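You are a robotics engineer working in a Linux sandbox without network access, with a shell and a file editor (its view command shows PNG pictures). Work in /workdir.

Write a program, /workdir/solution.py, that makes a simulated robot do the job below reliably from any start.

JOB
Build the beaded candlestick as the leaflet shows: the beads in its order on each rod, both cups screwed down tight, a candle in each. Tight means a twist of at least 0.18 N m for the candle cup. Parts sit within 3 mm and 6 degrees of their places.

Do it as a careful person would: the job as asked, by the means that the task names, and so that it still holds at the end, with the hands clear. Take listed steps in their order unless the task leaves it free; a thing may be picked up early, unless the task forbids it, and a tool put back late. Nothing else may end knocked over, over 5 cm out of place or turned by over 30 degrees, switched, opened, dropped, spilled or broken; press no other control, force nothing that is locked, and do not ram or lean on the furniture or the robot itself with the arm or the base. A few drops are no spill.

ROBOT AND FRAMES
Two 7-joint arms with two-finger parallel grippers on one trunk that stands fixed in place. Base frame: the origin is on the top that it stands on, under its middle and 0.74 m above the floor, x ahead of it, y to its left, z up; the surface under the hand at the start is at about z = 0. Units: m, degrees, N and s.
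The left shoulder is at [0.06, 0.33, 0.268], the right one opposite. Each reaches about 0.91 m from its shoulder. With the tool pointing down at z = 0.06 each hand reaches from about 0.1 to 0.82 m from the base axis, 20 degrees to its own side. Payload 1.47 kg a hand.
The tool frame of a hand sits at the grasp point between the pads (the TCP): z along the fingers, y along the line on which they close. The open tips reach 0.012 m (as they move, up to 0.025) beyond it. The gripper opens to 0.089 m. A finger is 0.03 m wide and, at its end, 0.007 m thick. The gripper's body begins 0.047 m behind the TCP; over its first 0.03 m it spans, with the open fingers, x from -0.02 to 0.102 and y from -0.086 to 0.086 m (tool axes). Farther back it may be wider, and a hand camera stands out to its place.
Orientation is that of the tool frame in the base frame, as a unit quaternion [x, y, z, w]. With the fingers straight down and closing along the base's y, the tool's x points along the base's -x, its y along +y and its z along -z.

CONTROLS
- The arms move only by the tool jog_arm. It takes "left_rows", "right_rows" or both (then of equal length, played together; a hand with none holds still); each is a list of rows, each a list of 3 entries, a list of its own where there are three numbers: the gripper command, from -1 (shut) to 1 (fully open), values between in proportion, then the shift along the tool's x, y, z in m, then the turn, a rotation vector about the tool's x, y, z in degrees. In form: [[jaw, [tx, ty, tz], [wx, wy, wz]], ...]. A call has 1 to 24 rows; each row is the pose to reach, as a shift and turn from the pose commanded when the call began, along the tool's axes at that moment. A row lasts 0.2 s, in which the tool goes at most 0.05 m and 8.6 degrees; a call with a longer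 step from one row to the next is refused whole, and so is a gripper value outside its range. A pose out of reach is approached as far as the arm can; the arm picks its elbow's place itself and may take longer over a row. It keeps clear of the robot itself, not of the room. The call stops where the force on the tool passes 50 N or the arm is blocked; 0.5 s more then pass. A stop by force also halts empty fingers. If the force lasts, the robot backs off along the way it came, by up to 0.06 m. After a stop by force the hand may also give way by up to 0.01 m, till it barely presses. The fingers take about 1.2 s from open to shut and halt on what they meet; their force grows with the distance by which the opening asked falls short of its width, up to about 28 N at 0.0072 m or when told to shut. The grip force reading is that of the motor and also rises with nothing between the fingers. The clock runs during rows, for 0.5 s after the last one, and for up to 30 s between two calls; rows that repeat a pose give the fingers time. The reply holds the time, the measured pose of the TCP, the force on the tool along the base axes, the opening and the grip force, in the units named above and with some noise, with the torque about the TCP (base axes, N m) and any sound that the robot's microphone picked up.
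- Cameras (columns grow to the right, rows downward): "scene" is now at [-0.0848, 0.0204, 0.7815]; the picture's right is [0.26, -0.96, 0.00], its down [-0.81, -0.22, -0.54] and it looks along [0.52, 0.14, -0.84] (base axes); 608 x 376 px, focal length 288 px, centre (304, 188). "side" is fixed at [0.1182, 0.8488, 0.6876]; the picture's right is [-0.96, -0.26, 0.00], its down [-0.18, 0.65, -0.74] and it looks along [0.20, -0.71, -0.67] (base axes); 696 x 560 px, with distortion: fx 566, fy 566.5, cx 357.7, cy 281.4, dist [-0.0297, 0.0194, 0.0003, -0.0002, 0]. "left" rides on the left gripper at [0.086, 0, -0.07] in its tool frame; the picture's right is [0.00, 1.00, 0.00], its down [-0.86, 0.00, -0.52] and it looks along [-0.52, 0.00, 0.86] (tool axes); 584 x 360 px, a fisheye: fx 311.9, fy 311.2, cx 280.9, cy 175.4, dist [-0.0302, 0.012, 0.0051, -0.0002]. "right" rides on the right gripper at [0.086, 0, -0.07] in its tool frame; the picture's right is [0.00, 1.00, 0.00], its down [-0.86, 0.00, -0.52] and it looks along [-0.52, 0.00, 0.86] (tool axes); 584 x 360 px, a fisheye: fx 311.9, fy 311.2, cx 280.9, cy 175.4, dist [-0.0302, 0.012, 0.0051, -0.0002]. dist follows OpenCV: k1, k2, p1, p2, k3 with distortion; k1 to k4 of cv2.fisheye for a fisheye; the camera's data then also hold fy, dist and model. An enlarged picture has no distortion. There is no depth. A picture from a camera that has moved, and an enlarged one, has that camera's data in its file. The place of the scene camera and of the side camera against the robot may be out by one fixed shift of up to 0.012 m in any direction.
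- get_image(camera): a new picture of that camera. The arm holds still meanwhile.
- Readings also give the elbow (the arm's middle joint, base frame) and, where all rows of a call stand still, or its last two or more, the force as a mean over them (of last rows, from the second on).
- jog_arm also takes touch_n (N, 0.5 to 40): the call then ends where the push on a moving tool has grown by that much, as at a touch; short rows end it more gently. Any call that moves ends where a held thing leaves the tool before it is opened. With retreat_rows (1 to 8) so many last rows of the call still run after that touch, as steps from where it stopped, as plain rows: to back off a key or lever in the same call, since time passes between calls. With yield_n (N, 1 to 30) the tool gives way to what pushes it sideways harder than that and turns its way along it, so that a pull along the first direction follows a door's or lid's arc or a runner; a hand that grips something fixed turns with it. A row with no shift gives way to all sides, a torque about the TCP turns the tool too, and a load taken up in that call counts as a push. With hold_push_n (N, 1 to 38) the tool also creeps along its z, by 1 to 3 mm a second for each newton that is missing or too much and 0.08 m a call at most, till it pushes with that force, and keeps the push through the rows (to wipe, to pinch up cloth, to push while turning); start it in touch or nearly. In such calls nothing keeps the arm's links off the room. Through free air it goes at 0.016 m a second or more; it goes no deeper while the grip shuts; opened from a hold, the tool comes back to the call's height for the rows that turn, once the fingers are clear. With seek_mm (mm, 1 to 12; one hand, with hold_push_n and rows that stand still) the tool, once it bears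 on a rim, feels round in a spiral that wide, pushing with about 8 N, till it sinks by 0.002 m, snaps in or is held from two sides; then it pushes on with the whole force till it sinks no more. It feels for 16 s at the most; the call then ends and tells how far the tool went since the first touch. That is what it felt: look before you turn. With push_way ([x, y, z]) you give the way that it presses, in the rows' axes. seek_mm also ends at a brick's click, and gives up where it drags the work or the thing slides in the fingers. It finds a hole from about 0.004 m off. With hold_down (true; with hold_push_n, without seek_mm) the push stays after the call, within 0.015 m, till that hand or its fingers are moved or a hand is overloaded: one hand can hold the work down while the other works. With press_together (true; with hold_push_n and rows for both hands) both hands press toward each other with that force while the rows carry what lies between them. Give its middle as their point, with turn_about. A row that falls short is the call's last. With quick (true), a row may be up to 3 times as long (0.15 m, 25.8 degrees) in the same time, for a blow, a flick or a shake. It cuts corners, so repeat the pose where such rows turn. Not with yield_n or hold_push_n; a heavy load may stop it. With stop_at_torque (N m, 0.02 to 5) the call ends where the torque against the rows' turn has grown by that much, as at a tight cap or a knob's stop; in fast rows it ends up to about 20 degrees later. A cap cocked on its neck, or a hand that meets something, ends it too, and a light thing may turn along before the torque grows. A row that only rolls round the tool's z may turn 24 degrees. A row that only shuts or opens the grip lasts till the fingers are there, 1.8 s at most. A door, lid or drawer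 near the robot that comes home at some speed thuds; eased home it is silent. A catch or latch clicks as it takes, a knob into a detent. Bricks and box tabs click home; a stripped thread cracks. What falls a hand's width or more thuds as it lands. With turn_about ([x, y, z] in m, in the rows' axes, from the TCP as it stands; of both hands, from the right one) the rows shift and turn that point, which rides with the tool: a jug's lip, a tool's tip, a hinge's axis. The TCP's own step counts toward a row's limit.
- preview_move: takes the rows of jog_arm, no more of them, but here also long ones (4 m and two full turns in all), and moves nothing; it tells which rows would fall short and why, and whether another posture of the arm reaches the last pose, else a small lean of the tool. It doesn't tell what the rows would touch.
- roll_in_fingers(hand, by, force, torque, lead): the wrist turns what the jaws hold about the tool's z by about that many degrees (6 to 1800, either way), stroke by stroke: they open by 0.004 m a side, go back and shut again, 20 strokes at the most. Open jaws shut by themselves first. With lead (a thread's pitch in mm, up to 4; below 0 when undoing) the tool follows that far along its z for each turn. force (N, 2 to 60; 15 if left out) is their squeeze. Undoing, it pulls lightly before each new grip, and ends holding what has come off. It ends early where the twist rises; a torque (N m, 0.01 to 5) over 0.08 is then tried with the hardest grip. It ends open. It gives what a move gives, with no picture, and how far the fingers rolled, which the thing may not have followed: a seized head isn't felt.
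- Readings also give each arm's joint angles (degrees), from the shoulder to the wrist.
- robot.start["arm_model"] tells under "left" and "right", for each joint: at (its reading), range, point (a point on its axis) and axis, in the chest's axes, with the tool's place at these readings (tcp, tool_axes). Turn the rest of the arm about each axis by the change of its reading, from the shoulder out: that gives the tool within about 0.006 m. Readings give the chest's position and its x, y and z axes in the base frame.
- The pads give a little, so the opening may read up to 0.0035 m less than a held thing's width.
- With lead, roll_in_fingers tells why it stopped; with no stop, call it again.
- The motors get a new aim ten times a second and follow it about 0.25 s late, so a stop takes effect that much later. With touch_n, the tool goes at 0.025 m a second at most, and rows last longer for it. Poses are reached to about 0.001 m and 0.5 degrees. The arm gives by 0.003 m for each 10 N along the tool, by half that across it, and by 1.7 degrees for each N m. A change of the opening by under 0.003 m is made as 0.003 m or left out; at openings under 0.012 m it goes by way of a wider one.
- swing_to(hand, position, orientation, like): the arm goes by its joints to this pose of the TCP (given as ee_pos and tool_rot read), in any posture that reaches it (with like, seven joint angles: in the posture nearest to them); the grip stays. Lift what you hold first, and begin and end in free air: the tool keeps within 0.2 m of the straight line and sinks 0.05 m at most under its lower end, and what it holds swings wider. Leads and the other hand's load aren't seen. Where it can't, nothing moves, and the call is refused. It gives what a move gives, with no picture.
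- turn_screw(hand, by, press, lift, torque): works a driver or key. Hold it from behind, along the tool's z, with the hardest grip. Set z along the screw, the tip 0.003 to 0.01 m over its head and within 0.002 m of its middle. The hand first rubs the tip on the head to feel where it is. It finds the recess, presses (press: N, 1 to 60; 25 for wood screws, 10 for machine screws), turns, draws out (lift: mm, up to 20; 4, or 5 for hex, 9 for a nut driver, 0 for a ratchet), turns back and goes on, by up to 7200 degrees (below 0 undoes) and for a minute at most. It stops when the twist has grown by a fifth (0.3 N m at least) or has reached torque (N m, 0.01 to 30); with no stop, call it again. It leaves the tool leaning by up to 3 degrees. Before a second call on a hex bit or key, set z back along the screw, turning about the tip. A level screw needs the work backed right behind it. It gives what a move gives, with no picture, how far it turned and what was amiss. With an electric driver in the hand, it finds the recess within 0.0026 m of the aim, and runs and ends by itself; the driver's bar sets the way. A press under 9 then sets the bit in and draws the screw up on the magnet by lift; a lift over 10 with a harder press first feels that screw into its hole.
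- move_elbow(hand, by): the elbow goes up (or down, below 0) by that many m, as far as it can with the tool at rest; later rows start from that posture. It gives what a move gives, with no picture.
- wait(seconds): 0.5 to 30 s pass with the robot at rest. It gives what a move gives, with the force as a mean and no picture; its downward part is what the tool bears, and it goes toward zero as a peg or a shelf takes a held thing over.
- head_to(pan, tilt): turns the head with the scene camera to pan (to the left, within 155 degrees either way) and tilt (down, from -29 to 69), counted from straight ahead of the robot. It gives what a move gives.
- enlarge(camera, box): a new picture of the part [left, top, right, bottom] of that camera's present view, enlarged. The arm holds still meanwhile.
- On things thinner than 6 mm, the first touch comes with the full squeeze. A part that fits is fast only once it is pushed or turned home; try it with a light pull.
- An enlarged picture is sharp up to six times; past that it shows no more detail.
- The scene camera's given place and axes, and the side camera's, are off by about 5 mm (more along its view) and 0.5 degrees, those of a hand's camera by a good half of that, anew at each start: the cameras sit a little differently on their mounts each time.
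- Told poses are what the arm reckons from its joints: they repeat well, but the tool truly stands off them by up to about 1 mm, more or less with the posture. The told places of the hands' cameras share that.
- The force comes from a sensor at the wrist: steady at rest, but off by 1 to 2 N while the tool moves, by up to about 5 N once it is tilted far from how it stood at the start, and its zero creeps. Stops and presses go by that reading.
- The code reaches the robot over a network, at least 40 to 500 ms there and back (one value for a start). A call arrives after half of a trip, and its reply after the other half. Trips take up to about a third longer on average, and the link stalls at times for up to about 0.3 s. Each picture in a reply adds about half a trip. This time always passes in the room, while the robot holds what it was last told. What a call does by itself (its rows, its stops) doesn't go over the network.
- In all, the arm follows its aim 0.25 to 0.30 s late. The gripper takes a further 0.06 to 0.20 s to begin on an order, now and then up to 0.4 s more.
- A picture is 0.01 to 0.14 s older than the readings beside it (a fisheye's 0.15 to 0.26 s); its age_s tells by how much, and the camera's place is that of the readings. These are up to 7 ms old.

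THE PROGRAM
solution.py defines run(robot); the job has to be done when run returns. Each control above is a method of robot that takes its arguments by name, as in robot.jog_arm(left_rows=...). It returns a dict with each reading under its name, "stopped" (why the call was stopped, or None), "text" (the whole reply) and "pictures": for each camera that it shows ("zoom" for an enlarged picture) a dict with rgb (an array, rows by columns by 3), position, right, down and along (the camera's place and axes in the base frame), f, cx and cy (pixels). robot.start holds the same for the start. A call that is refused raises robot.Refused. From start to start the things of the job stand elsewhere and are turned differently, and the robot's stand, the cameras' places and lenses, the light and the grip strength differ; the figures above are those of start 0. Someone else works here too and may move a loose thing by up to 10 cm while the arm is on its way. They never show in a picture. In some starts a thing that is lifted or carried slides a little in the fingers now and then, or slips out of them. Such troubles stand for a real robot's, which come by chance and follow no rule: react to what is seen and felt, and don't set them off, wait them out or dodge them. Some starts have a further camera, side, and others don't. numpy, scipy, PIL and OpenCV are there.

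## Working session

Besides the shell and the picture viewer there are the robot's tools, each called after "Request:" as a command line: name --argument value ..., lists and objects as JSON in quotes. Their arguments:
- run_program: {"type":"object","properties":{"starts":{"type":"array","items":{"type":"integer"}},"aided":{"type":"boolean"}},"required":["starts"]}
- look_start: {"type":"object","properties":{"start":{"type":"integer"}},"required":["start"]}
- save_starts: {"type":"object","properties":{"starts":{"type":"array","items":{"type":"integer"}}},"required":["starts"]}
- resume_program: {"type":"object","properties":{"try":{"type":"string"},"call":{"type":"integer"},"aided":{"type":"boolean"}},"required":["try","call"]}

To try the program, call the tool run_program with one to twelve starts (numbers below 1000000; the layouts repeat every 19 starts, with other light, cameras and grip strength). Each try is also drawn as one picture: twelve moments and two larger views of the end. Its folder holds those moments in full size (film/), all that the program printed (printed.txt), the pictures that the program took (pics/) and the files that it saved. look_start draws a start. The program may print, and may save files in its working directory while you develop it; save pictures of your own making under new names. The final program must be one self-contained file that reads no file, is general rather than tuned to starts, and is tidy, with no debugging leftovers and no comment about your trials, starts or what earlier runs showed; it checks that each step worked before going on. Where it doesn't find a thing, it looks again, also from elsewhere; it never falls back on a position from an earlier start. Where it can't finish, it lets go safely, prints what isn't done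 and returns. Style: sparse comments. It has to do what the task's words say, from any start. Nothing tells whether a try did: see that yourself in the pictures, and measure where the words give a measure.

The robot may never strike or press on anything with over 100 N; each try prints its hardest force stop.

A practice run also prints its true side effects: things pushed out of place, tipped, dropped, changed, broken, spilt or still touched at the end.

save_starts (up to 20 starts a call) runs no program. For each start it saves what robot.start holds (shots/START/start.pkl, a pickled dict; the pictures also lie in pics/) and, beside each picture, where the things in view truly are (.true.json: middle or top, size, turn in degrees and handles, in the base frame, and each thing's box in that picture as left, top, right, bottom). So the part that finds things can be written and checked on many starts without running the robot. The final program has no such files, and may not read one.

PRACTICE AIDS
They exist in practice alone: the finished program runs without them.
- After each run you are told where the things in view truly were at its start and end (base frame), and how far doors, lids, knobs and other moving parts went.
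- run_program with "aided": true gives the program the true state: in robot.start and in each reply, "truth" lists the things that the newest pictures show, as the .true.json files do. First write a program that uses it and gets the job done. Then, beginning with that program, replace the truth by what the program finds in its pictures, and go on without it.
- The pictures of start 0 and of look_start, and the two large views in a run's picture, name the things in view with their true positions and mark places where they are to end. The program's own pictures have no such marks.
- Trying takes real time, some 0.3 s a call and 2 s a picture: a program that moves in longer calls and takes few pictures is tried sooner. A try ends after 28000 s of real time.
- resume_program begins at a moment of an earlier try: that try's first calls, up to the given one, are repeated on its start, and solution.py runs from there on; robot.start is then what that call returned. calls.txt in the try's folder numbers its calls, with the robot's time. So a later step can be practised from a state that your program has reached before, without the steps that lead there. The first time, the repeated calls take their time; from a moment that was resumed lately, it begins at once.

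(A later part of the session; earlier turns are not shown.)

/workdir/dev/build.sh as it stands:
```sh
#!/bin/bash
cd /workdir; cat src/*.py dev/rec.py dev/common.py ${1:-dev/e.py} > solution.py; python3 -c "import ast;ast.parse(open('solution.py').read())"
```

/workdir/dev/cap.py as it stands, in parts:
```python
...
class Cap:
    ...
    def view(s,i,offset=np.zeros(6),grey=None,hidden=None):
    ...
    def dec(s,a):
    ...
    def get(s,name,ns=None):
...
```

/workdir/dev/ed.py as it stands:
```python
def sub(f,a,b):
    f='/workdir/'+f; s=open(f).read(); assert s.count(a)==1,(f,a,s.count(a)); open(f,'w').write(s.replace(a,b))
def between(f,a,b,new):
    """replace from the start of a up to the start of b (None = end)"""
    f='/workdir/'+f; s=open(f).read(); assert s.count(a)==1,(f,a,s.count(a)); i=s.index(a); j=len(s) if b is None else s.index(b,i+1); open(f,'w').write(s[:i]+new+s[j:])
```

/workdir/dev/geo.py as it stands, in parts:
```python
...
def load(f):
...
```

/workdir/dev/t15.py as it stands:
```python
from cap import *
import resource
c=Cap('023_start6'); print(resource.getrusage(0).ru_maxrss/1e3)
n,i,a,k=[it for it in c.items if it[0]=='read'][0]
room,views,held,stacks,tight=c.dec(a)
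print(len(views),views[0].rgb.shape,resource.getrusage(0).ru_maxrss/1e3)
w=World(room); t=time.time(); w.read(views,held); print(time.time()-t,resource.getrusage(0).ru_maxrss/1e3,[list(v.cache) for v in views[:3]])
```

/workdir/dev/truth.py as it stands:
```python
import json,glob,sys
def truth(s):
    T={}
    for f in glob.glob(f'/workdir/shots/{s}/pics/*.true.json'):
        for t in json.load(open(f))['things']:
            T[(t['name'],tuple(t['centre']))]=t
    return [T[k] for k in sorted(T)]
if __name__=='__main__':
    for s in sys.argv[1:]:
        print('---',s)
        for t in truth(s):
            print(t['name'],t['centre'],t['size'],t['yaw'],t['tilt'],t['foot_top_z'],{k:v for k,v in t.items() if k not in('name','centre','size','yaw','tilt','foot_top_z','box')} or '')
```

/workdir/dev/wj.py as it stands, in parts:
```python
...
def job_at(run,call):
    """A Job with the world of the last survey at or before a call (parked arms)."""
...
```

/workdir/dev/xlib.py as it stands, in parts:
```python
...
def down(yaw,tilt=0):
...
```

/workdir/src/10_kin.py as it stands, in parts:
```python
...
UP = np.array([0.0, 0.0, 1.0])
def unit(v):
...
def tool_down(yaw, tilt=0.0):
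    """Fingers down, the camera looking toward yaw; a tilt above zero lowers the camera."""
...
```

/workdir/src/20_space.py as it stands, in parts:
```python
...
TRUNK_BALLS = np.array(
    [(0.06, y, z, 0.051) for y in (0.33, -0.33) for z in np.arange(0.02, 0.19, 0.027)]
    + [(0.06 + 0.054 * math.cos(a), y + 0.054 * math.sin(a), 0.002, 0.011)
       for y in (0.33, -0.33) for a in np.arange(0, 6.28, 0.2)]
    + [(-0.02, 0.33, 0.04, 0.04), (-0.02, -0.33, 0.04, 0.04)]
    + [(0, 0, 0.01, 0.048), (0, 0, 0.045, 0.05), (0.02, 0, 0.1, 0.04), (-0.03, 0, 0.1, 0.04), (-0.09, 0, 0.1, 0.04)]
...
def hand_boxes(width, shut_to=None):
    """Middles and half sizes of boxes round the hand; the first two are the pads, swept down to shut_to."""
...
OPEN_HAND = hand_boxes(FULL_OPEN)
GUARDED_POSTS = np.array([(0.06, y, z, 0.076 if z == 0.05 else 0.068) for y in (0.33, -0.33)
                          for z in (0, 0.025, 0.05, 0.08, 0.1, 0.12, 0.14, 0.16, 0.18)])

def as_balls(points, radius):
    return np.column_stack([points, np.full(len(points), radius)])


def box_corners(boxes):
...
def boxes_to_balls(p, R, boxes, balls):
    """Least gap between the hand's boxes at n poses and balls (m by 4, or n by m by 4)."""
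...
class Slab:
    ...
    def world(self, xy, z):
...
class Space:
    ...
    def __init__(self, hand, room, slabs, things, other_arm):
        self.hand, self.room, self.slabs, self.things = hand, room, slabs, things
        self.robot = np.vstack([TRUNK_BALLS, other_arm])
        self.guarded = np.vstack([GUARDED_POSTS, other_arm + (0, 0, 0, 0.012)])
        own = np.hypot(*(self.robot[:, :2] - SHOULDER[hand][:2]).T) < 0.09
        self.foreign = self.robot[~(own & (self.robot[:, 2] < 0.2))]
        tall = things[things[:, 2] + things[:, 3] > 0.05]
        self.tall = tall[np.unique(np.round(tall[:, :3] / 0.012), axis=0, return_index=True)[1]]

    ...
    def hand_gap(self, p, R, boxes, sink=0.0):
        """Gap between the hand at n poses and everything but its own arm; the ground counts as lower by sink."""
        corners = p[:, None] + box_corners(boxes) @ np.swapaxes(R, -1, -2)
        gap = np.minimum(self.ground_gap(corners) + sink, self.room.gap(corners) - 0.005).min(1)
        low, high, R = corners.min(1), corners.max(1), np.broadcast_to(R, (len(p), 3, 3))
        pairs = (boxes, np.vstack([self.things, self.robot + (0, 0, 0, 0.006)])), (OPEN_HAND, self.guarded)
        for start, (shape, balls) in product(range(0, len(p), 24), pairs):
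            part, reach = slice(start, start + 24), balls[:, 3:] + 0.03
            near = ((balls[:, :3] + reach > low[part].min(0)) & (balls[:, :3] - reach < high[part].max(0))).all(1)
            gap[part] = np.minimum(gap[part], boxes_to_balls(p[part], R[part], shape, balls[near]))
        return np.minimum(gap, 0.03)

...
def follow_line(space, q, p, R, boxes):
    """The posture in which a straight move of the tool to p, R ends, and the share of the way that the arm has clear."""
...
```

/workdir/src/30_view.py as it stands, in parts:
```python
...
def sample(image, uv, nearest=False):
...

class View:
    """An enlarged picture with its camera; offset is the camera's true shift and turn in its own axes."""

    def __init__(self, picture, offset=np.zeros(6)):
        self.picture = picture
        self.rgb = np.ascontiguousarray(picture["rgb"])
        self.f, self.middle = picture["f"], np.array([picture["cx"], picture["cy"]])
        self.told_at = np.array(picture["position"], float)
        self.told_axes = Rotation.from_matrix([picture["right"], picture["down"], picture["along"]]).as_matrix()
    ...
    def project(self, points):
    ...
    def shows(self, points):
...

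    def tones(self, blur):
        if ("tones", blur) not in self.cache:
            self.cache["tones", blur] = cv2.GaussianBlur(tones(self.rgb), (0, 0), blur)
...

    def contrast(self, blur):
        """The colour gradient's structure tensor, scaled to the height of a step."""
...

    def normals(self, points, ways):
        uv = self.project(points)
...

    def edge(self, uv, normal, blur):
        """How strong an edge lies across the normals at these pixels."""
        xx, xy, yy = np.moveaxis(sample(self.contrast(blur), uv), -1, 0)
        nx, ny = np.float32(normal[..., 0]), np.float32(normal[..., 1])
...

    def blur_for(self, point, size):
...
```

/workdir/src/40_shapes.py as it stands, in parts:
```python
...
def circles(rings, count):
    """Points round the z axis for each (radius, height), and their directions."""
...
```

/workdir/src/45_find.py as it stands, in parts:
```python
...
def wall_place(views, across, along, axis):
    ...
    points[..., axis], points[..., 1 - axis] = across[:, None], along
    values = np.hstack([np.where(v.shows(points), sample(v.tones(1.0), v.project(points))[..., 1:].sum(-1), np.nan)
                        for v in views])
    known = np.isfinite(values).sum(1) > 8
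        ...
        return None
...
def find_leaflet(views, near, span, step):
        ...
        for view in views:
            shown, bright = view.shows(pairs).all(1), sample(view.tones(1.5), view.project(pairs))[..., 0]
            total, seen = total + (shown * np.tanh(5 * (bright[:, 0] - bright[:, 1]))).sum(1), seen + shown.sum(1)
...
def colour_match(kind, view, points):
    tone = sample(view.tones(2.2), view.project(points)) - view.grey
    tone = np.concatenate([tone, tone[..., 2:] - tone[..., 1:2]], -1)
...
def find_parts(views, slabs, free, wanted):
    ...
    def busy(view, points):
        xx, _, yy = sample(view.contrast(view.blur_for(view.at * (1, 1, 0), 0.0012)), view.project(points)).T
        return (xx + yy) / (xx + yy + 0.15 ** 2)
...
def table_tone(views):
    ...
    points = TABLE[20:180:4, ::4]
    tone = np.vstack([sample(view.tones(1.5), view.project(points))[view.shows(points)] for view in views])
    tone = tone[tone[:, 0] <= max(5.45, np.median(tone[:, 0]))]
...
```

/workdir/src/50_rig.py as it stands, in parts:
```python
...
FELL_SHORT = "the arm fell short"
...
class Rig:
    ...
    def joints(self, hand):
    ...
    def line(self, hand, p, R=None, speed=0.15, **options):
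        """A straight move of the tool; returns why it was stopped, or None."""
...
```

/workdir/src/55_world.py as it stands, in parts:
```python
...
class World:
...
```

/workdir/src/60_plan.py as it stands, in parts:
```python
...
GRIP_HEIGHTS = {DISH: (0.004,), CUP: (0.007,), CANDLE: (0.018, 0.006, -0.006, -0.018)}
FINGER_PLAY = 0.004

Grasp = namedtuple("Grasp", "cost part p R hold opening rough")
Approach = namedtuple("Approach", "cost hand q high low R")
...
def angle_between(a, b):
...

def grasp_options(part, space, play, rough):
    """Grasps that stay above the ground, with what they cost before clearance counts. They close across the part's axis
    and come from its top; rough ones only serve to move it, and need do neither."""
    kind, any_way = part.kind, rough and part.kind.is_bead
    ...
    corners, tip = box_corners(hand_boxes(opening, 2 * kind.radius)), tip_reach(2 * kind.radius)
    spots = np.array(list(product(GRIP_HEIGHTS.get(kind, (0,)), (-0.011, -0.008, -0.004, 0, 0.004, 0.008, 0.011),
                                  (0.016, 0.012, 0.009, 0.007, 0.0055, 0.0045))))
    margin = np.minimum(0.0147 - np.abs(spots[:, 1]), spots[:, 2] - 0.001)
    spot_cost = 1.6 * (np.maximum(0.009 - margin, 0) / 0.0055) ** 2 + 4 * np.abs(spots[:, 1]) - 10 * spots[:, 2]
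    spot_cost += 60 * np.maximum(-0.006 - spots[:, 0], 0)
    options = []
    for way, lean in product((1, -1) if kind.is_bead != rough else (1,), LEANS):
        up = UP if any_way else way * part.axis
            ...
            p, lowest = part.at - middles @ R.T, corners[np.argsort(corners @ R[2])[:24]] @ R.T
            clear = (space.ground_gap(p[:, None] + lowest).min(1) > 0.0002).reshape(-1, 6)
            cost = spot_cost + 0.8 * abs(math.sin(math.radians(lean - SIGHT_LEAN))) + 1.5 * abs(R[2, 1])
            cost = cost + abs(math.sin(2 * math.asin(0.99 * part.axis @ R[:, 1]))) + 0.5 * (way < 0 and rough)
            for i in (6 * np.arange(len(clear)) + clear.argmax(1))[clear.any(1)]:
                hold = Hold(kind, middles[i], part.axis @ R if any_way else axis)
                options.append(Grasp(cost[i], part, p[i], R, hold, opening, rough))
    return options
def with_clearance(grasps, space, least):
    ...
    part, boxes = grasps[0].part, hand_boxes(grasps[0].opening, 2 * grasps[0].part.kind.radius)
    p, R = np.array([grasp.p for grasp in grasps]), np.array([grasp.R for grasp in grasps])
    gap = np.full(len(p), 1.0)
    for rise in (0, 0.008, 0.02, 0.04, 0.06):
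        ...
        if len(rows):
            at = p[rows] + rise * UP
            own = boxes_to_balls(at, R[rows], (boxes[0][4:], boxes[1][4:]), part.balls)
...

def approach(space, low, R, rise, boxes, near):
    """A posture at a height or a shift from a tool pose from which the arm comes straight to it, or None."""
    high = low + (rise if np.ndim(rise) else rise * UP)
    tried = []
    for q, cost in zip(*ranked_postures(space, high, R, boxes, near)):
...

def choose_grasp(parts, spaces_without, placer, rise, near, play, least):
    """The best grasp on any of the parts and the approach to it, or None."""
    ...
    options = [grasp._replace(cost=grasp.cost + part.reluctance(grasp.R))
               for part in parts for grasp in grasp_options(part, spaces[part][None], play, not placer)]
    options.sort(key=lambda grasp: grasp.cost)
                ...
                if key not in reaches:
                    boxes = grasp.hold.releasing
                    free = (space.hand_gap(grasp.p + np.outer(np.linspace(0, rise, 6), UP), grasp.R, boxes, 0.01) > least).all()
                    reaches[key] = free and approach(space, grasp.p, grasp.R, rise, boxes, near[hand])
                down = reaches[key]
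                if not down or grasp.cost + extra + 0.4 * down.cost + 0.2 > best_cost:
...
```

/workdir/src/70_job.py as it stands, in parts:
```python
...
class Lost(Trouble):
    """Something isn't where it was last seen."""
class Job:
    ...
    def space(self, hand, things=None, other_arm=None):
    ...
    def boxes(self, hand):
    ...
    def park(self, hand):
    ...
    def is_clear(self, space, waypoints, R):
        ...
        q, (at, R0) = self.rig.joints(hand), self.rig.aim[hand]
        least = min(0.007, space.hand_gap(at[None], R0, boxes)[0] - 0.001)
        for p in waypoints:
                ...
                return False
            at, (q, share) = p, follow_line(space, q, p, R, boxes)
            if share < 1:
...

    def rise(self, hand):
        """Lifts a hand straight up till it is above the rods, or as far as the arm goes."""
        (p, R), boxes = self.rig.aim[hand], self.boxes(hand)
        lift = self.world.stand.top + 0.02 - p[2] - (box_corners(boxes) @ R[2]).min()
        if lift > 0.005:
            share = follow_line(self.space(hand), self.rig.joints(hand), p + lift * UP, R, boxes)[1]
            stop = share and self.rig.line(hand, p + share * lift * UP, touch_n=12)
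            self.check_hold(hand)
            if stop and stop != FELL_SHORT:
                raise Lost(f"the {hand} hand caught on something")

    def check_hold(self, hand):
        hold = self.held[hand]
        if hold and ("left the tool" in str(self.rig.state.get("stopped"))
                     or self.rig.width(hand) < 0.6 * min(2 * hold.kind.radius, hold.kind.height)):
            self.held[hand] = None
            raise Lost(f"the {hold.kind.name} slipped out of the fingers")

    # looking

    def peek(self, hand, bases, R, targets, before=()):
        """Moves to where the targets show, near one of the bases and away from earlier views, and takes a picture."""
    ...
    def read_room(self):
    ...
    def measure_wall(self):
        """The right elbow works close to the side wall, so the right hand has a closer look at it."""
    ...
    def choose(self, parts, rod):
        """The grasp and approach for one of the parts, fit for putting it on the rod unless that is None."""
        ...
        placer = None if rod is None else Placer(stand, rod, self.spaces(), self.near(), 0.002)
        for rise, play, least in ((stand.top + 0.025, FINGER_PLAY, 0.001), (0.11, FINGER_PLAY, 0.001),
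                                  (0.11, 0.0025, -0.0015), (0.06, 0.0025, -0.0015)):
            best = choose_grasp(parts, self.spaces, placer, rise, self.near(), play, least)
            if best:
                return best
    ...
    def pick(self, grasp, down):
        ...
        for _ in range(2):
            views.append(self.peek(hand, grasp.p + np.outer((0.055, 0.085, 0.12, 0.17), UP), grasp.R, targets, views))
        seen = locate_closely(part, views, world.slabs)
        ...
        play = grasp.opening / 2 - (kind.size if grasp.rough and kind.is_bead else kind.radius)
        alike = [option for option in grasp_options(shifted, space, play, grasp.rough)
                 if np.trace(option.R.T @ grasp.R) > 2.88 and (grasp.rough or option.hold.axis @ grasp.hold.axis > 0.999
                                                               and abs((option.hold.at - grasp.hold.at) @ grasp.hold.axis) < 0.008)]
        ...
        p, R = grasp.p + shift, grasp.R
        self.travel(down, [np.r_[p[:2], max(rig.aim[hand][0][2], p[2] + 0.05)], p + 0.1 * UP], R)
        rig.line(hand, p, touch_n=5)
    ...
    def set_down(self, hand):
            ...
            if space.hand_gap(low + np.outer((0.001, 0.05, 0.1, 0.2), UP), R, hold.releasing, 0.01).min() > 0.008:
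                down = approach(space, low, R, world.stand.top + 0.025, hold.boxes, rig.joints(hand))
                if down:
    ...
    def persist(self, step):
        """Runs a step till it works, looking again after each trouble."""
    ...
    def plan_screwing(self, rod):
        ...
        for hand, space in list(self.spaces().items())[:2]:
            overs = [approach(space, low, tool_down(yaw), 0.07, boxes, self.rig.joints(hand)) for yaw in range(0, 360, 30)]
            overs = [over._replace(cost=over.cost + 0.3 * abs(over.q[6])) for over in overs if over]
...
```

Request:
run_program --starts '[0]' --aided true

```text
start 0: the program ran to its end; ended at 160 s after 1661 calls; force stops 0; side effects: none; picture: runs/024_start0/film.png
truly, at the start (base frame, m): candlestick base middle [0.345, 0.081, 0.086], turned -11.0 degrees; spacer bead middle [0.335, 0.394, 0.015], turned -90.0 degrees; round bead middle [0.31, -0.084, 0.021], turned 176.0 degrees; disc bead middle [0.282, 0.374, 0.006], turned -123.0 degrees; barrel bead middle [0.308, -0.03, 0.023], turned -108.0 degrees; disc bead middle [0.47, 0.341, 0.015], turned 117.0 degrees; round bead middle [0.438, -0.062, 0.021], turned 83.0 degrees; small bead middle [0.455, 0.28, 0.019], turned -90.0 degrees; spacer bead middle [0.418, -0.193, 0.015], turned -84.0 degrees; drip dish middle [0.324, 0.508, 0.014], turned -54.0 degrees; beeswax candle middle [0.471, 0.442, 0.047], turned -79.0 degrees; spacer bead middle [0.324, 0.32, 0.015], turned 2.0 degrees; barrel bead middle [0.367, -0.11, 0.023], turned 93.0 degrees; disc bead middle [0.437, 0.396, 0.015], turned 20.0 degrees; small bead middle [0.352, 0.218, 0.01], turned 21.0 degrees; round bead middle [0.428, 0.182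, 0.012], turned 80.0 degrees
truly, at the end (base frame, m): candlestick base middle [0.345, 0.081, 0.086], turned -11.0 degrees; spacer bead middle [0.335, 0.394, 0.015], turned -90.0 degrees; round bead middle [0.31, -0.084, 0.021], turned 176.0 degrees; disc bead middle [0.282, 0.374, 0.006], turned -123.0 degrees; barrel bead middle [0.308, -0.03, 0.023], turned -108.0 degrees; disc bead middle [0.47, 0.341, 0.015], turned 117.0 degrees; round bead middle [0.438, -0.062, 0.021], turned 83.0 degrees; small bead middle [0.455, 0.28, 0.019], turned -90.0 degrees; spacer bead middle [0.418, -0.193, 0.015], turned -84.0 degrees; drip dish middle [0.324, 0.508, 0.014], turned -54.0 degrees; beeswax candle middle [0.471, 0.442, 0.047], turned -79.0 degrees; spacer bead middle [0.324, 0.32, 0.015], turned 2.0 degrees; barrel bead middle [0.367, -0.11, 0.023], turned 93.0 degrees; disc bead middle [0.437, 0.396, 0.015], turned 20.0 degrees; small bead middle [0.352, 0.218, 0.01], turned 21.0 degrees; round bead middle [0.428, 0.182, 0.012], turned 80.0 degrees
calls 1661 t 155.2 real 437
```

```bash
cd /workdir/dev; cat > t19.py <<'E'
import sys,re; sys.path.insert(0,'/workdir/dev')
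from src import *
from collections import Counter
P=pickle.load(open('/workdir/runs/024_start0/probe.pkl','rb'))
D=[]; cnt=Counter()
for hand,col,az,tilt,roll,z,jaw,a,b,R,q,qo,t in P:
    m=re.search(r'row 2: (.*?); short by ([\d.]+) m and ([\d.]+)',t)
    cnt[(hand,col[1],az,roll,'row1' if 'row 1' in t else m and m[1][:40])]+=1
    if not m or 'row 1' in t or 'body' not in m[1]: continue
    s=float(m[2]); p=b+s*unit(a-b)
    D.append((hand,np.array(col),p,R,az,roll,tilt,unit(a-b),s))
if __name__=='__main__':
    print(Counter((k[0],k[1],k[4]) for k in cnt.elements()))
    print(Counter(round(d[-1],3) for d in D).most_common(12))
    import matplotlib; 
E
python3 t19.py; python3 -c "import matplotlib" 
```

```text
Counter({('left', 0.33, "the arm would meet the robot's body"): 993, ('left', 0, "the arm would meet the robot's body"): 337, ('right', -0.33, "the arm would meet the robot's body"): 194, ('left', 0, None): 59, ('left', 0.33, 'joint 4 at its end (1 is at the shoulder'): 30, ('left', 0.33, 'row1'): 14, ('right', -0.33, 'joint 4 at its end (1 is at the shoulder'): 6, ('left', 0.33, 'joint 4, 7 at its end (1 is at the shoul'): 3, ('left', 0, 'row1'): 3, ('left', 0, 'the arm would meet the other arm'): 1})
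[(0.075, 38), (0.073, 34), (0.094, 31), (0.1, 30), (0.086, 28), (0.069, 28), (0.067, 28), (0.063, 27), (0.072, 27), (0.066, 27), (0.084, 27), (0.07, 26)]Traceback (most recent call last):
  File "/workdir/dev/t19.py", line 15, in <module>
    import matplotlib;
    ^^^^^^^^^^^^^^^^^
ModuleNotFoundError: No module named 'matplotlib'
Traceback (most recent call last):
  File "<string>", line 1, in <module>
    import matplotlib
ModuleNotFoundError: No module named 'matplotlib'
```

```bash
cd /workdir/dev; sed -i '/import matplotlib/d' t19.py; cat > t20.py <<'E'
from t19 import *
mid,half=OPEN_HAND
pts=[];lab=[]
for k,(m,h) in enumerate(zip(mid,half)):
    g=np.array(list(product(*[np.linspace(-1,1,5)]*3))); pts.append(m+g*h); lab+=[k//2 if k<10 else k-5]*len(g)
pts=np.vstack(pts); lab=np.array(lab)
img=np.full((700,1500,3),255,np.uint8); cols=[(0,0,255),(0,160,0),(255,0,0),(0,160,200),(200,0,200),(0,0,0),(120,120,120),(200,200,0),(0,100,255),(90,0,90)]
for hand,col,p,R,az,roll,tilt,u,s in D:
    w=p+pts@R.T; r=np.hypot(*(w[:,:2]-col).T); i=r.argmin(); x0=0 if col[1]>0.1 else 500 if col[1]<0 else 1000
    cv2.circle(img,(int(x0+(r[i]-0.03)*4500),int(680-w[i,2]*3000)),3,cols[lab[i]],-1 if roll else 1)
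for x0 in(0,500,1000):
    for r in np.arange(0.04,0.131,0.01): x=int(x0+(r-0.03)*4500); cv2.line(img,(x,0),(x,700),(220,220,220),1); cv2.putText(img,'%.0f'%(r*1000),(x,695),0,0.4,(0,0,0))
for z in np.arange(0,0.22,0.02): y=int(680-z*3000); cv2.line(img,(0,y),(1500,y),(220,220,220),1); cv2.putText(img,'%.0f'%(z*1000),(0,y),0,0.4,(0,0,0))
cv2.imwrite('../view/a.png',img)
E
python3 t20.py
```

```text
(no output)
```

View /workdir/view/a.png

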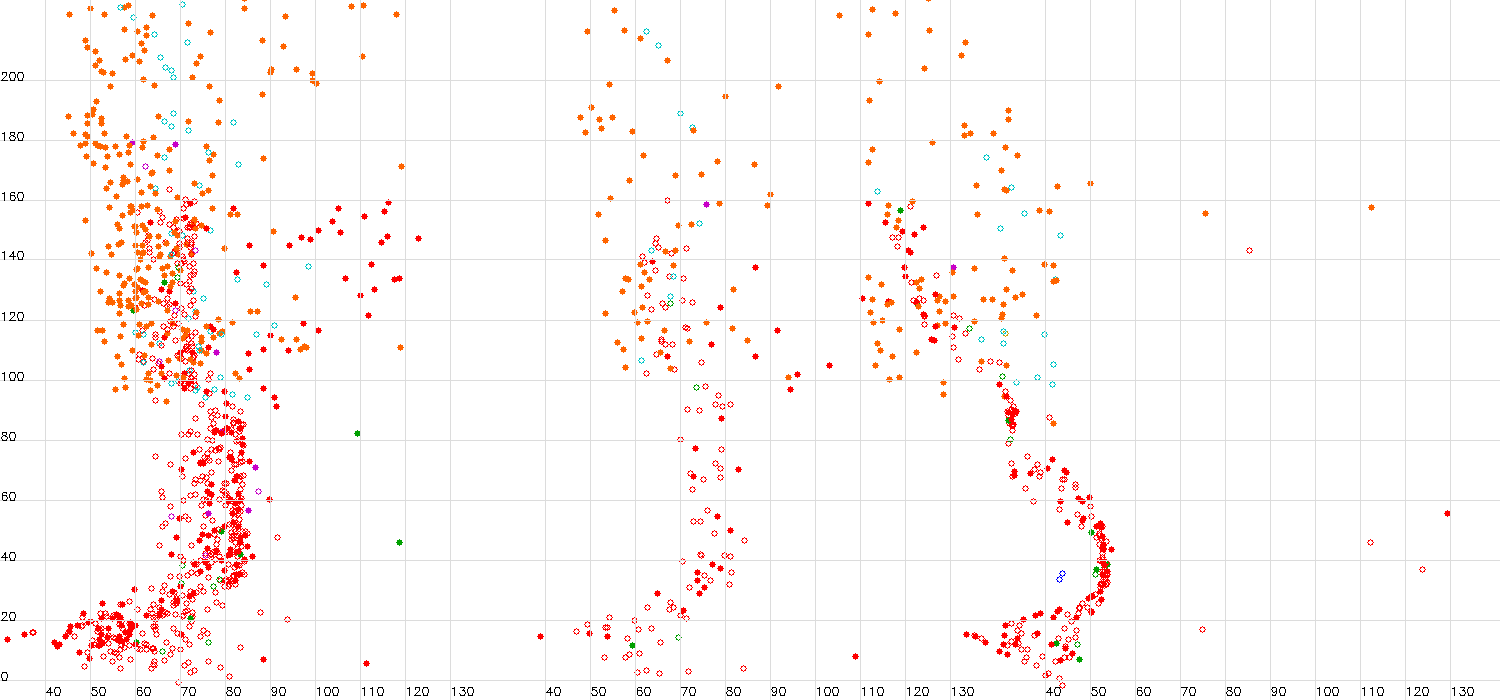

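```bash
cd /workdir/dev; cat > t21.py <<'E'
from t19 import *
mid,half=OPEN_HAND
pts=[];lab=[]
for k,(m,h) in list(enumerate(zip(mid,half)))[:4]:
    g=np.array(list(product(*[np.linspace(-1,1,5)]*3))); pts.append(m+g*h)
pts=np.vstack(pts)
img=np.full((800,1500,3),255,np.uint8)
for hand,col,p,R,az,roll,tilt,u,s in D:
    w=p+pts@R.T; r=np.hypot(*(w[:,:2]-col).T); i=r.argmin(); x0=0 if col[1]>0.1 else 500 if col[1]<0 else 1000
    z=w[i,2]; c=(0,0,255) if .033<z<.06 else (0,170,0) if .06<=z<.09 else (255,0,0) if .1<z<.16 else None
    d=w[i,:2]-col
    if c: cv2.circle(img,(int(x0+60+d[0]*4000),int(400-d[1]*4000)),2,c,-1 if roll else 1)
for x0 in(0,500,1000):
    for r in(.05,.06,.07,.08,.09): cv2.circle(img,(x0+60,400),int(r*4000),(220,220,220),1)
cv2.imwrite('../view/a.png',img)
E
python3 t21.py
```

```text
(no output)
```

View /workdir/view/a.png

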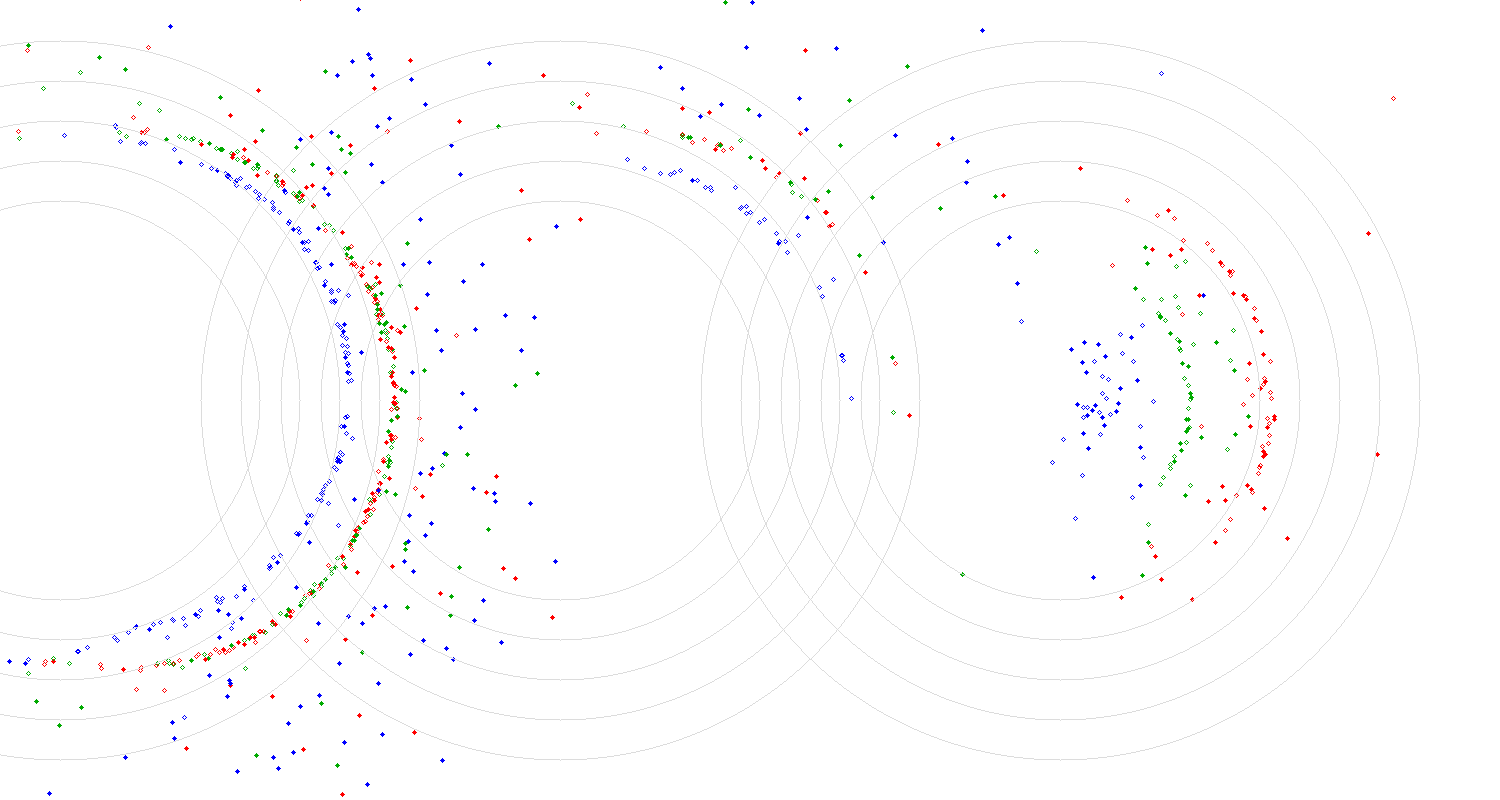

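```bash
cd /workdir/dev; cat > t22.py <<'E'
from t19 import *
def rings(spec,y): return np.vstack([as_balls(circles((r,z),24)[0]+(x,y,0),0.021) for x,r,z in spec])
spec=[(0.071,0.052,z) for z in(0.046,0.062,0.078)]+[(0.065,0.047,z) for z in np.arange(0.095,0.2,0.02)]
H=(OPEN_HAND[0][:12],OPEN_HAND[1][:12])
G=np.vstack([rings(spec,y) for y in(.33,-.33)])
g=np.array([boxes_to_balls(p[None],R[None],H,G)[0] for hand,col,p,R,*_ in D]); z=np.array([d[2][2] for d in D]); post=np.array([abs(d[1][1])>.1 for d in D]); roll=np.array([d[5] for d in D]); tilt=np.array([d[6] for d in D])
for ro in(0,180):
  for lo,hi in((0,.012),(.012,.02),(.02,.035),(.035,.06),(.06,.1),(.1,.2)):
    m=post&(z>lo)&(z<=hi)&(roll==ro); print(ro,lo,hi,m.sum(),np.percentile(g[m]*1000,[2,10,50,80,90,98]).round(1))
g=np.array([boxes_to_balls(p[None],R[None],H,TRUNK_BALLS)[0] for hand,col,p,R,*_ in D])
for lo,hi in((0,.012),(.012,.02),(.02,.035),(.035,.06),(.06,.1),(.1,.2)):
    m=~post&(z>lo)&(z<=hi); print('trunk',lo,hi,m.sum(),np.percentile(g[m]*1000,[2,10,50,80,90,98]).round(1))
E
python3 t22.py
```

```text
0 0 0.012 89 [-5.9 -3.9  0.9  3.2 10.2 17.5]
0 0.012 0.02 45 [-2.2 -1.6  0.6  2.   2.6  6.5]
0 0.02 0.035 89 [-3.8 -1.6  0.9  2.4  3.4 16.2]
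0 0.035 0.06 94 [-4.7 -3.6 -0.7  1.1  5.7 16.8]
0 0.06 0.1 122 [-5.1 -3.6 -0.4  1.8  2.7  9.3]
0 0.1 0.2 148 [-7.1 -5.2 -0.7  1.3  1.7  2.8]
180 0 0.012 105 [-2.2 -1.5 14.1 48.6 53.5 65.2]
180 0.012 0.02 47 [-3.2 -1.2 12.  51.3 58.  64. ]
180 0.02 0.035 74 [-2.4 -0.7  2.1 26.1 36.9 54.8]
180 0.035 0.06 102 [-3.6 -2.   0.7 17.5 39.2 49.3]
180 0.06 0.1 118 [-3.1 -1.7  5.2 24.9 33.8 43.9]
180 0.1 0.2 154 [-5.9 -0.6 27.6 45.  51.3 64.6]
trunk 0 0.012 74 [-23.1 -16.6  -8.7  -4.7  -0.4  31.4]
trunk 0.012 0.02 34 [-8.4 -4.6 -1.7  3.1  8.  19.2]
trunk 0.02 0.035 48 [-7.   1.2  3.9  4.7  5.2 27.2]
trunk 0.035 0.06 66 [-4.5 -3.2  2.1  3.3  4.8 59.3]
trunk 0.06 0.1 68 [-25.6 -23.5 -15.   -5.1  -2.7   4.5]
trunk 0.1 0.2 47 [-35.1 -30.9 -20.1  -7.   -3.3  13.9]
```

```bash
cd /workdir/dev; cat t5.py | head -40; python3 - <<'E'
from ed import *
between('src/30_view.py','    def tones(self, blur):','    def normals(','''    def filtered(self, effect, blur, uv):
        """The picture's tones or contrast at some pixels. They are kept coarse, to spare memory."""
        step = max(int(blur / 1.1), 1)
        if (effect, blur) not in self.cache:
            values = cv2.GaussianBlur(tones(self.rgb), (0, 0), blur)
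            values = (effect(values, blur) if effect else values)[::step, ::step]
            self.cache[effect, blur] = np.int16(np.clip(np.round(5000 * values), -32767, 32767))
        return sample(self.cache[effect, blur], uv / step) / np.float32(5000)

    def tones(self, points, blur):
        return self.filtered(None, blur, self.project(points))

''')
sub('src/30_view.py','class View:','''def contrast(image, blur):
    """The colour gradient's structure tensor, scaled to the height of a step."""
    image = image * np.float32([1, 1.3, 1]) * 2.5 * math.hypot(blur, 1)
    gx, gy = (cv2.Sobel(image, -1, *order, scale=1 / 8) for order in ((1, 0), (0, 1)))
    return np.dstack([(gx * gx).sum(2), (gx * gy).sum(2), (gy * gy).sum(2)])


class View:''')
sub('src/30_view.py','sample(self.contrast(blur), uv)','self.filtered(contrast, blur, uv)')
f='src/45_find.py'
sub(f,'''np.where(v.shows(points), sample(v.tones(1.0), v.project(points))[..., 1:].sum(-1), np.nan)
                        for v in views])''','''np.where(v.shows(points), v.tones(points, 1.0)[..., 1:].sum(-1), np.nan) for v in views])''')
sub(f,'sample(view.tones(1.5), view.project(pairs))[..., 0]','view.tones(pairs, 1.5)[..., 0]')
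sub(f,'sample(view.tones(2.2), view.project(points))','view.tones(points, 2.2)')
sub(f,'sample(view.contrast(view.blur_for(view.at * (1, 1, 0), 0.0012)), view.project(points)).T','view.filtered(contrast, view.blur_for(view.at * (1, 1, 0), 0.0012), view.project(points)).T')
sub(f,'sample(view.tones(1.5), view.project(points))[view.shows(points)]','view.tones(points, 1.5)[view.shows(points)]')
E
grep -n "\.tones(\|\.contrast(" ../src/*.py; cat >> t15.py <<'E'
n,i,a,k=[it for it in c.items if it[0]=='world'][0]
old=c.dec(a)[3]
for p in w.parts:
    o=min(old,key=lambda o:np.linalg.norm(o.at-p.at)); print(p.kind.name[:5],o.kind is p.kind,'%.1f %.0f %.2f %.2f'%(1000*np.linalg.norm(o.at-p.at),angle_between(o.axis,p.axis),o.score,p.score),end=' | ')
E
python3 t15.py
```

```text
from sv import *
W=pickle.load(open('dev/worlds.pkl','rb')); ims=[]
for s in map(int,sys.argv[1:]):
    V,T=survey(s); room,B,P=W[s]; t0=time.time()
    sc=[v for v in V if v.camera=='scene']; sw=side_wall(sc); bw=back_wall(sc,sw); lf0=find_leaflet(sc,np.array([bw-0.235,sw+0.687,0]),(0.07,0.11),0.004)
    sw2=side_wall([v for v in T if v.camera=='right']); sw3=side_wall(V[-1:])
    lf=find_leaflet(T,lf0[0],(0.03,0.03),0.003); print(s,"walls %.3f %.3f %.3f"%(sw,sw3,bw),lf0[0],lf[0],"%.0f"%np.degrees(lf[1])); room=Room(sw3+0.003,bw,*lf)
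    for h in HANDS:
        g=table_tone([v for v in T if v.camera==h])
        for v in T:
            if v.camera==h: v.grey[1:]=g[1:]
    for v in T: v.hide_room(room)
    w=World(room); w.read(T,[])
    tb=[t for t in truth(s) if t['name'].startswith('candlest')][0]
    print('  %.0fs'%(time.time()-t0),len(w.parts),'tall',w.stand.tips[0],'yaw %.0f'%np.degrees(w.stand.plate.yaw),tb['yaw'])
    pickle.dump((room.__dict__,[b.__dict__ for b in w.boards],w.stand.tips,[(p.kind.name,p.at,p.axis) for p in w.parts]),open(f'dev/world{s}.pkl','wb'))
    line=''
    for k in KINDS:
        line+=' | '+k.name[:4]
        for p in [g for g in w.parts if g.kind is k]:
            tr=[t for t in truth(s) if NAME.get(t['name'].split()[0]) is k and np.linalg.norm(p.at-t['centre'])<0.01]
            line+=' %.2f'%p.score
            if tr:
                tl=np.degrees(np.arccos(abs(p.axis[2]))); tt=min(tr[0]['tilt'],180-tr[0]['tilt'])
                if abs(tl-tt)>15: line+='(%.0f)'%(tl-tt)
            else: line+='?'
            if k is CUP or p.score<0.45: ims.append(draw(bestview(T,p.at),k,p.at,p.axis,size=170,text='%d %s\n%.2f'%(s,k.name,p.score)))
    print('  ',line)
    print('   missed',[(t['name'],t['centre']) for t in truth(s) if NAME.get(t['name'].split()[0]) and not any(np.linalg.norm(p.at-t['centre'])<0.012 for p in w.parts)])
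mont(ims,'view/a%s.png'%sys.argv[1],10,170)
../src/45_find.py:21:    values = np.hstack([np.where(v.shows(points), v.tones(points, 1.0)[..., 1:].sum(-1), np.nan) for v in views])
../src/45_find.py:49:            shown, bright = view.shows(pairs).all(1), view.tones(pairs, 1.5)[..., 0]
../src/45_find.py:147:    tone = view.tones(points, 2.2) - view.grey
../src/45_find.py:292:    tone = np.vstack([view.tones(points, 1.5)[view.shows(points)] for view in views])
125.172
22 (584, 584, 3) 159.264
22.57571315765381 353.3 [[(<function contrast at 0x7f56e634ba60>, 1.5), (<function contrast at 0x7f56e634ba60>, 1.0), (<function contrast at 0x7f56e634ba60>, 2.2), (None, 2.2), (<function contrast at 0x7f56e634ba60>, 3.3)], [(<function contrast at 0x7f56e634ba60>, 1.5), (<function contrast at 0x7f56e634ba60>, 1.0), (<function contrast at 0x7f56e634ba60>, 2.2), (None, 2.2)], [(<function contrast at 0x7f56e634ba60>, 1.5), (<function contrast at 0x7f56e634ba60>, 1.0), (<function contrast at 0x7f56e634ba60>, 2.2), (None, 2.2)]]
disc  True 0.0 0 0.79 0.79 | barre True 0.0 0 0.74 0.71 | candl True 0.1 0 0.70 0.69 | dish True 0.0 0 0.65 0.66 | cup True 0.0 0 0.59 0.59 | disc  True 0.0 0 0.60 0.58 | disc  True 0.0 0 0.58 0.57 | dish True 1.2 7 0.58 0.56 | cup True 0.1 0 0.58 0.56 | barre True 0.1 0 0.55 0.56 | round True 0.0 0 0.57 0.55 | candl True 0.0 0 0.57 0.53 | small True 0.0 0 0.50 0.52 | round True 0.1 0 0.53 0.51 | space True 0.1 0 0.50 0.49 | space True 0.2 0 0.46 0.49 | space True 0.2 0 0.42 0.45 | round True 0.1 0 0.47 0.45 | small True 0.2 0 0.44 0.43 | space True 0.0 0 0.40 0.39 | 
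```

```bash
cd /workdir/dev; python3 - <<'E'
from ed import *
f='src/20_space.py'
between(f,'GUARDED_POSTS =','\n\n\ndef as_balls','''GUARDED_POSTS = np.array([(x + r * math.cos(a), y + r * math.sin(a), z, 0.023)
                          for x, r, heights in ((0.071, 0.052, (0.046, 0.062, 0.078)), (0.065, 0.047, (0.1, 0.125, 0.15, 0.175)))
                          for y, z, a in product((0.33, -0.33), heights, np.arange(-2.1, 2.11, 0.3))])
FEET = np.array([(0.06, 0.33, 0), (0.06, -0.33, 0), (-0.03, 0, 0)])''')
between(f,'        pairs = (boxes, np.vstack','        return np.minimum(gap, 0.03)','''        pairs = (boxes, self.solid, 0), (OPEN_HAND, self.guarded, 0.007)
        for start, (shape, balls, spare) in product(range(0, len(p), 24), pairs):
            part, reach = slice(start, start + 24), balls[:, 3:] + 0.03
            near = ((balls[:, :3] + reach > low[part].min(0)) & (balls[:, :3] - reach < high[part].max(0))).all(1)
            apart = boxes_to_balls(p[part], R[part], shape, balls[near])
            gap[part] = np.minimum(gap[part], apart + spare * np.sign(apart))
''')
sub(f,'''        self.guarded =''','''        self.solid = np.vstack([things, self.robot + (0, 0, 0, 0.006)])
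        self.guarded =''')
f='src/60_plan.py'
sub(f,'"cost part p R hold opening rough"','"cost part p R lift hold opening rough"')
sub(f,'def grasp_options(part, space, play, rough):','def grasp_options(part, space, play, rough, slant):')
sub(f,'''rough ones only serve to move it, and need do neither."""''','''rough ones only serve to move it, and need do neither. Near the robot the way in slants."""''')
between(f,'    spots = np.array(list(product(GRIP','    margin =','''    offsets = (-0.0122, -0.011, -0.008, -0.004, 0, 0.004, 0.008, 0.011, 0.0122)
    depths = (0.016, 0.012, 0.009, 0.007, 0.0055, 0.0045, 0.0036)
    spots = np.array(list(product(GRIP_HEIGHTS.get(kind, (0,)), offsets, depths)))
''')
sub(f,'''    options = []
    for way, lean''','''    outward = (part.at - FEET) * (1, 1, 0)
    away, options = UP + slant * np.interp(np.linalg.norm(outward, axis=1), (0.13, 0.21), (1, 0)) @ unit(outward), []
    for way, lean''')
sub(f,'.reshape(-1, 6)\n','.reshape(-1, len(depths))\n')
sub(f,'''            for i in (6 * np.arange''','''            lift = away - R[:, 1] * (away @ R[:, 1])
            for i in (len(depths) * np.arange''')
sub(f,'p[i], R, hold, opening, rough))','p[i], R, lift / max(lift[2], 0.4), hold, opening, rough))')
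sub(f,'''    p, R = np.array([grasp.p for grasp in grasps]), np.array([grasp.R for grasp in grasps])
''','''    p, R, lift = (np.array(column) for column in zip(*(grasp[2:5] for grasp in grasps)))
''')
sub(f,'at = p[rows] + rise * UP','at = p[rows] + rise * lift[rows]')
sub(f,'''def approach(space, low, R, rise, boxes, near):
    """A posture at a height or a shift from a tool pose from which the arm comes straight to it, or None."""
    high = low + (rise if np.ndim(rise) else rise * UP)
    tried = []''','''def approach(space, low, R, shift, boxes, near):
    """A posture at a shift from a tool pose from which the arm comes straight to it, or None."""
    high, tried = low + shift, []''')
sub(f,'placer, rise, near, play, least):','placer, near, rise, slant, play, least):')
sub(f,'play, not placer)]','play, not placer, slant)]')
between(f,'                    boxes = grasp.hold.releasing\n','                down = reaches','''                    boxes, shift = hand_boxes(grasp.opening, 2 * grasp.part.kind.radius), rise * grasp.lift
                    free = space.hand_gap(np.linspace(grasp.p, grasp.p + shift, 12), grasp.R, boxes, 0.01).min() > least
                    reaches[key] = free and approach(space, grasp.p, grasp.R, shift, boxes, near[hand])
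''')
f='src/70_job.py'
between(f,'        least = min(0.007, space.hand_gap(at[None]','            at, (q, share)','''        ends = np.array([at, waypoints[-1]])
        tight = np.maximum(space.hand_gap(ends, np.array([R0, R]), boxes), (-1, 0)) - 0.001
        for p in waypoints:
            line = np.linspace(at, p, int(np.linalg.norm(p - at) / 0.008) + 2)[1:]
            need = (tight + 0.1 * np.maximum(np.linalg.norm(line[:, None] - ends, axis=2) - 0.015, 0)).min(1)
            if (space.hand_gap(line, R, boxes) < np.minimum(need, 0.007)).any():
                return False
''')
between(f,'    def rise(self, hand):','    def check_hold','''    def rise(self, hand):
        """Lifts a hand till it is above the rods, or as far as it gets: straight up, or aslant away from the robot."""
        (p, R), boxes, space = self.rig.aim[hand], self.boxes(hand), self.space(hand)
        height = self.world.stand.top + 0.02 - p[2] - (box_corners(boxes) @ R[2]).min()
        if height < 0.005:
            return
        first, ways = p + min(0.012, height) * UP, []
        q = follow_line(space, self.rig.joints(hand), first, R, boxes)[0]
        for slant in (0, 0.4, 1, 2):
            line = first + np.outer(np.arange(0, max(p[2] + height - first[2], 0) + 0.005, 0.005), away_from_robot(p, slant))
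            gap = space.hand_gap(line, R, boxes, 0.01)
            last = line[np.cumprod(gap > min(gap[0] - 0.002, 0.003)).sum() - 1]
            last = first + follow_line(space, q, last, R, boxes)[1] * (last - first)
            ways.append((last[2] - 0.01 * slant, [first, last] if slant else [last]))
        for place in max(ways, key=lambda way: way[0])[1]:
            stop = self.rig.line(hand, place, touch_n=12)
            self.check_hold(hand)
            if stop and stop != FELL_SHORT:
                raise Lost(f"the {hand} hand caught on something")

''')
between(f,'        for rise, play, least in','            if best:','''        for rise, slant, play, least in ((stand.top + 0.025, 0.5, FINGER_PLAY, 0.001), (0.11, 1.2, FINGER_PLAY, 0.001),
                                         (0.11, 0, 0.0025, -0.0015), (0.08, 1.2, 0.0025, -0.0015)):
            best = choose_grasp(parts, self.spaces, placer, self.near(), rise, slant, play, least)
''')
sub(f,'np.outer((0.055, 0.085, 0.12, 0.17), UP)','np.outer((0.055, 0.085, 0.12, 0.17), grasp.lift)')
sub(f,'''grasp_options(shifted, space, play, grasp.rough)
''','''grasp_options(shifted, space, play, grasp.rough, grasp.slant)
''')
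sub(f,'[np.r_[p[:2], max(rig.aim[hand][0][2], p[2] + 0.05)], p + 0.1 * UP]','p + np.outer((0.05, 0.08, down.high[2] - down.low[2]), grasp.lift)')
sub(f,'approach(space, low, R, world.stand.top + 0.025, hold','approach(space, low, R, (world.stand.top + 0.025) * UP, hold')
sub(f,'tool_down(yaw), 0.07, boxes','tool_down(yaw), 0.07 * UP, boxes')
f='src/60_plan.py'
sub(f,'lift hold opening rough"','lift hold opening rough slant"')
sub(f,'hold, opening, rough))','hold, opening, rough, slant))')
between(f,'    outward = (part.at - FEET)','    for way, lean','''    away, options = away_from_robot(part.at, slant), []
''')
sub(f,'def grasp_options(','''def away_from_robot(at, slant):
    """The way up from a place; near one of the robot's feet it leans outward."""
    outward = (at - FEET) * (1, 1, 0)
    return UP + slant * np.interp(np.linalg.norm(outward, axis=1), (0.13, 0.21), (1, 0)) @ unit(outward)


def grasp_options(''')
E
cat > e_surv2.py <<'E'
def _run(robot):
    job=Job(robot); job.world=World(job.read_room())
    with suppress(Trouble):
        job.park("right"); job.measure_wall()
    job.persist(job.survey)
E
./build.sh dev/e_surv2.py
cat > t23.py <<'E'
from wj import *
def tryit(run,call,at):
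    j=job_at(run,call); w=j.world
    p=min(w.parts,key=lambda p:np.linalg.norm(p.at[:2]-at))
    for rod in(0,None):
        t=time.time(); b=j.choose([p],rod)
        print(run,p.kind.name,p.at,rod,b and '%.2f %s z %s lift %s hold %s open %.3f'%(b[0].cost,b[1].hand,b[0].R[:,2].round(2),b[0].lift.round(2),b[0].hold.at,b[0].opening),b and np.degrees(b[1].q).round(),'%.0fs'%(time.time()-t))
tryit('023_start6',500,(0.175,.39)); tryit('023_start7',480,(.19,.42));tryit('023_start5',330,(.14,.40));tryit('023_start5',330,(.14,.28)); tryit('023_start7',480,(.1,0))
E
python3 t23.py
```

```text
023_start6 spacer bead [0.175  0.3922 0.006 ] 0 2.63 left z [-0.64  0.   -0.77] lift [0.44 0.   1.  ] hold [-0.0122  0.      0.0215] open 0.027 [  67.  -42.  -64.  132.  -23.  111. -156.] 0s
023_start6 spacer bead [0.175  0.3922 0.006 ] None 2.60 left z [-0.77  0.   -0.64] lift [0.44 0.   1.  ] hold [-0.0122  0.      0.0215] open 0.028 [  83.  -46.  -77.  126.  -23.  118. -150.] 0s
023_start7 spacer bead [0.1902 0.4204 0.015 ] 0 2.60 left z [-0.2  -0.74 -0.64] lift [0.06 0.24 1.  ] hold [-0.0122  0.      0.0215] open 0.027 [  25.  -50.  -72.  132.   -9.  106. -126.] 1s
023_start7 spacer bead [0.1902 0.4204 0.015 ] None 2.60 left z [-0.2  -0.74 -0.64] lift [0.06 0.24 1.  ] hold [-0.0122  0.      0.0215] open 0.028 [  25.  -50.  -72.  132.   -9.  106. -126.] 0s
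023_start5 spacer bead [0.1419 0.403  0.0095] 0 None None 0s
023_start5 spacer bead [0.1419 0.403  0.0095] None 3.80 left z [-0.74 -0.2  -0.64] lift [1.04 0.28 1.  ] hold [-0.011   0.      0.0181] open 0.025 [-105.   29.   84.  139.  -23.   93. -162.] 1s
023_start5 spacer bead [0.1405 0.2777 0.0101] 0 None None 0s
023_start5 spacer bead [0.1405 0.2777 0.0101] None None None 0s
023_start7 candle [0.098  0.0046 0.0112] 0 None None 0s
023_start7 candle [0.098  0.0046 0.0112] None 1.43 left z [-0.52  0.   -0.86] lift [ 0.5 -0.   1. ] hold [0.0132 0.     0.0151] open 0.029 [ 33.  -9.  18. 127.  26.  83.  42.] 0s
```

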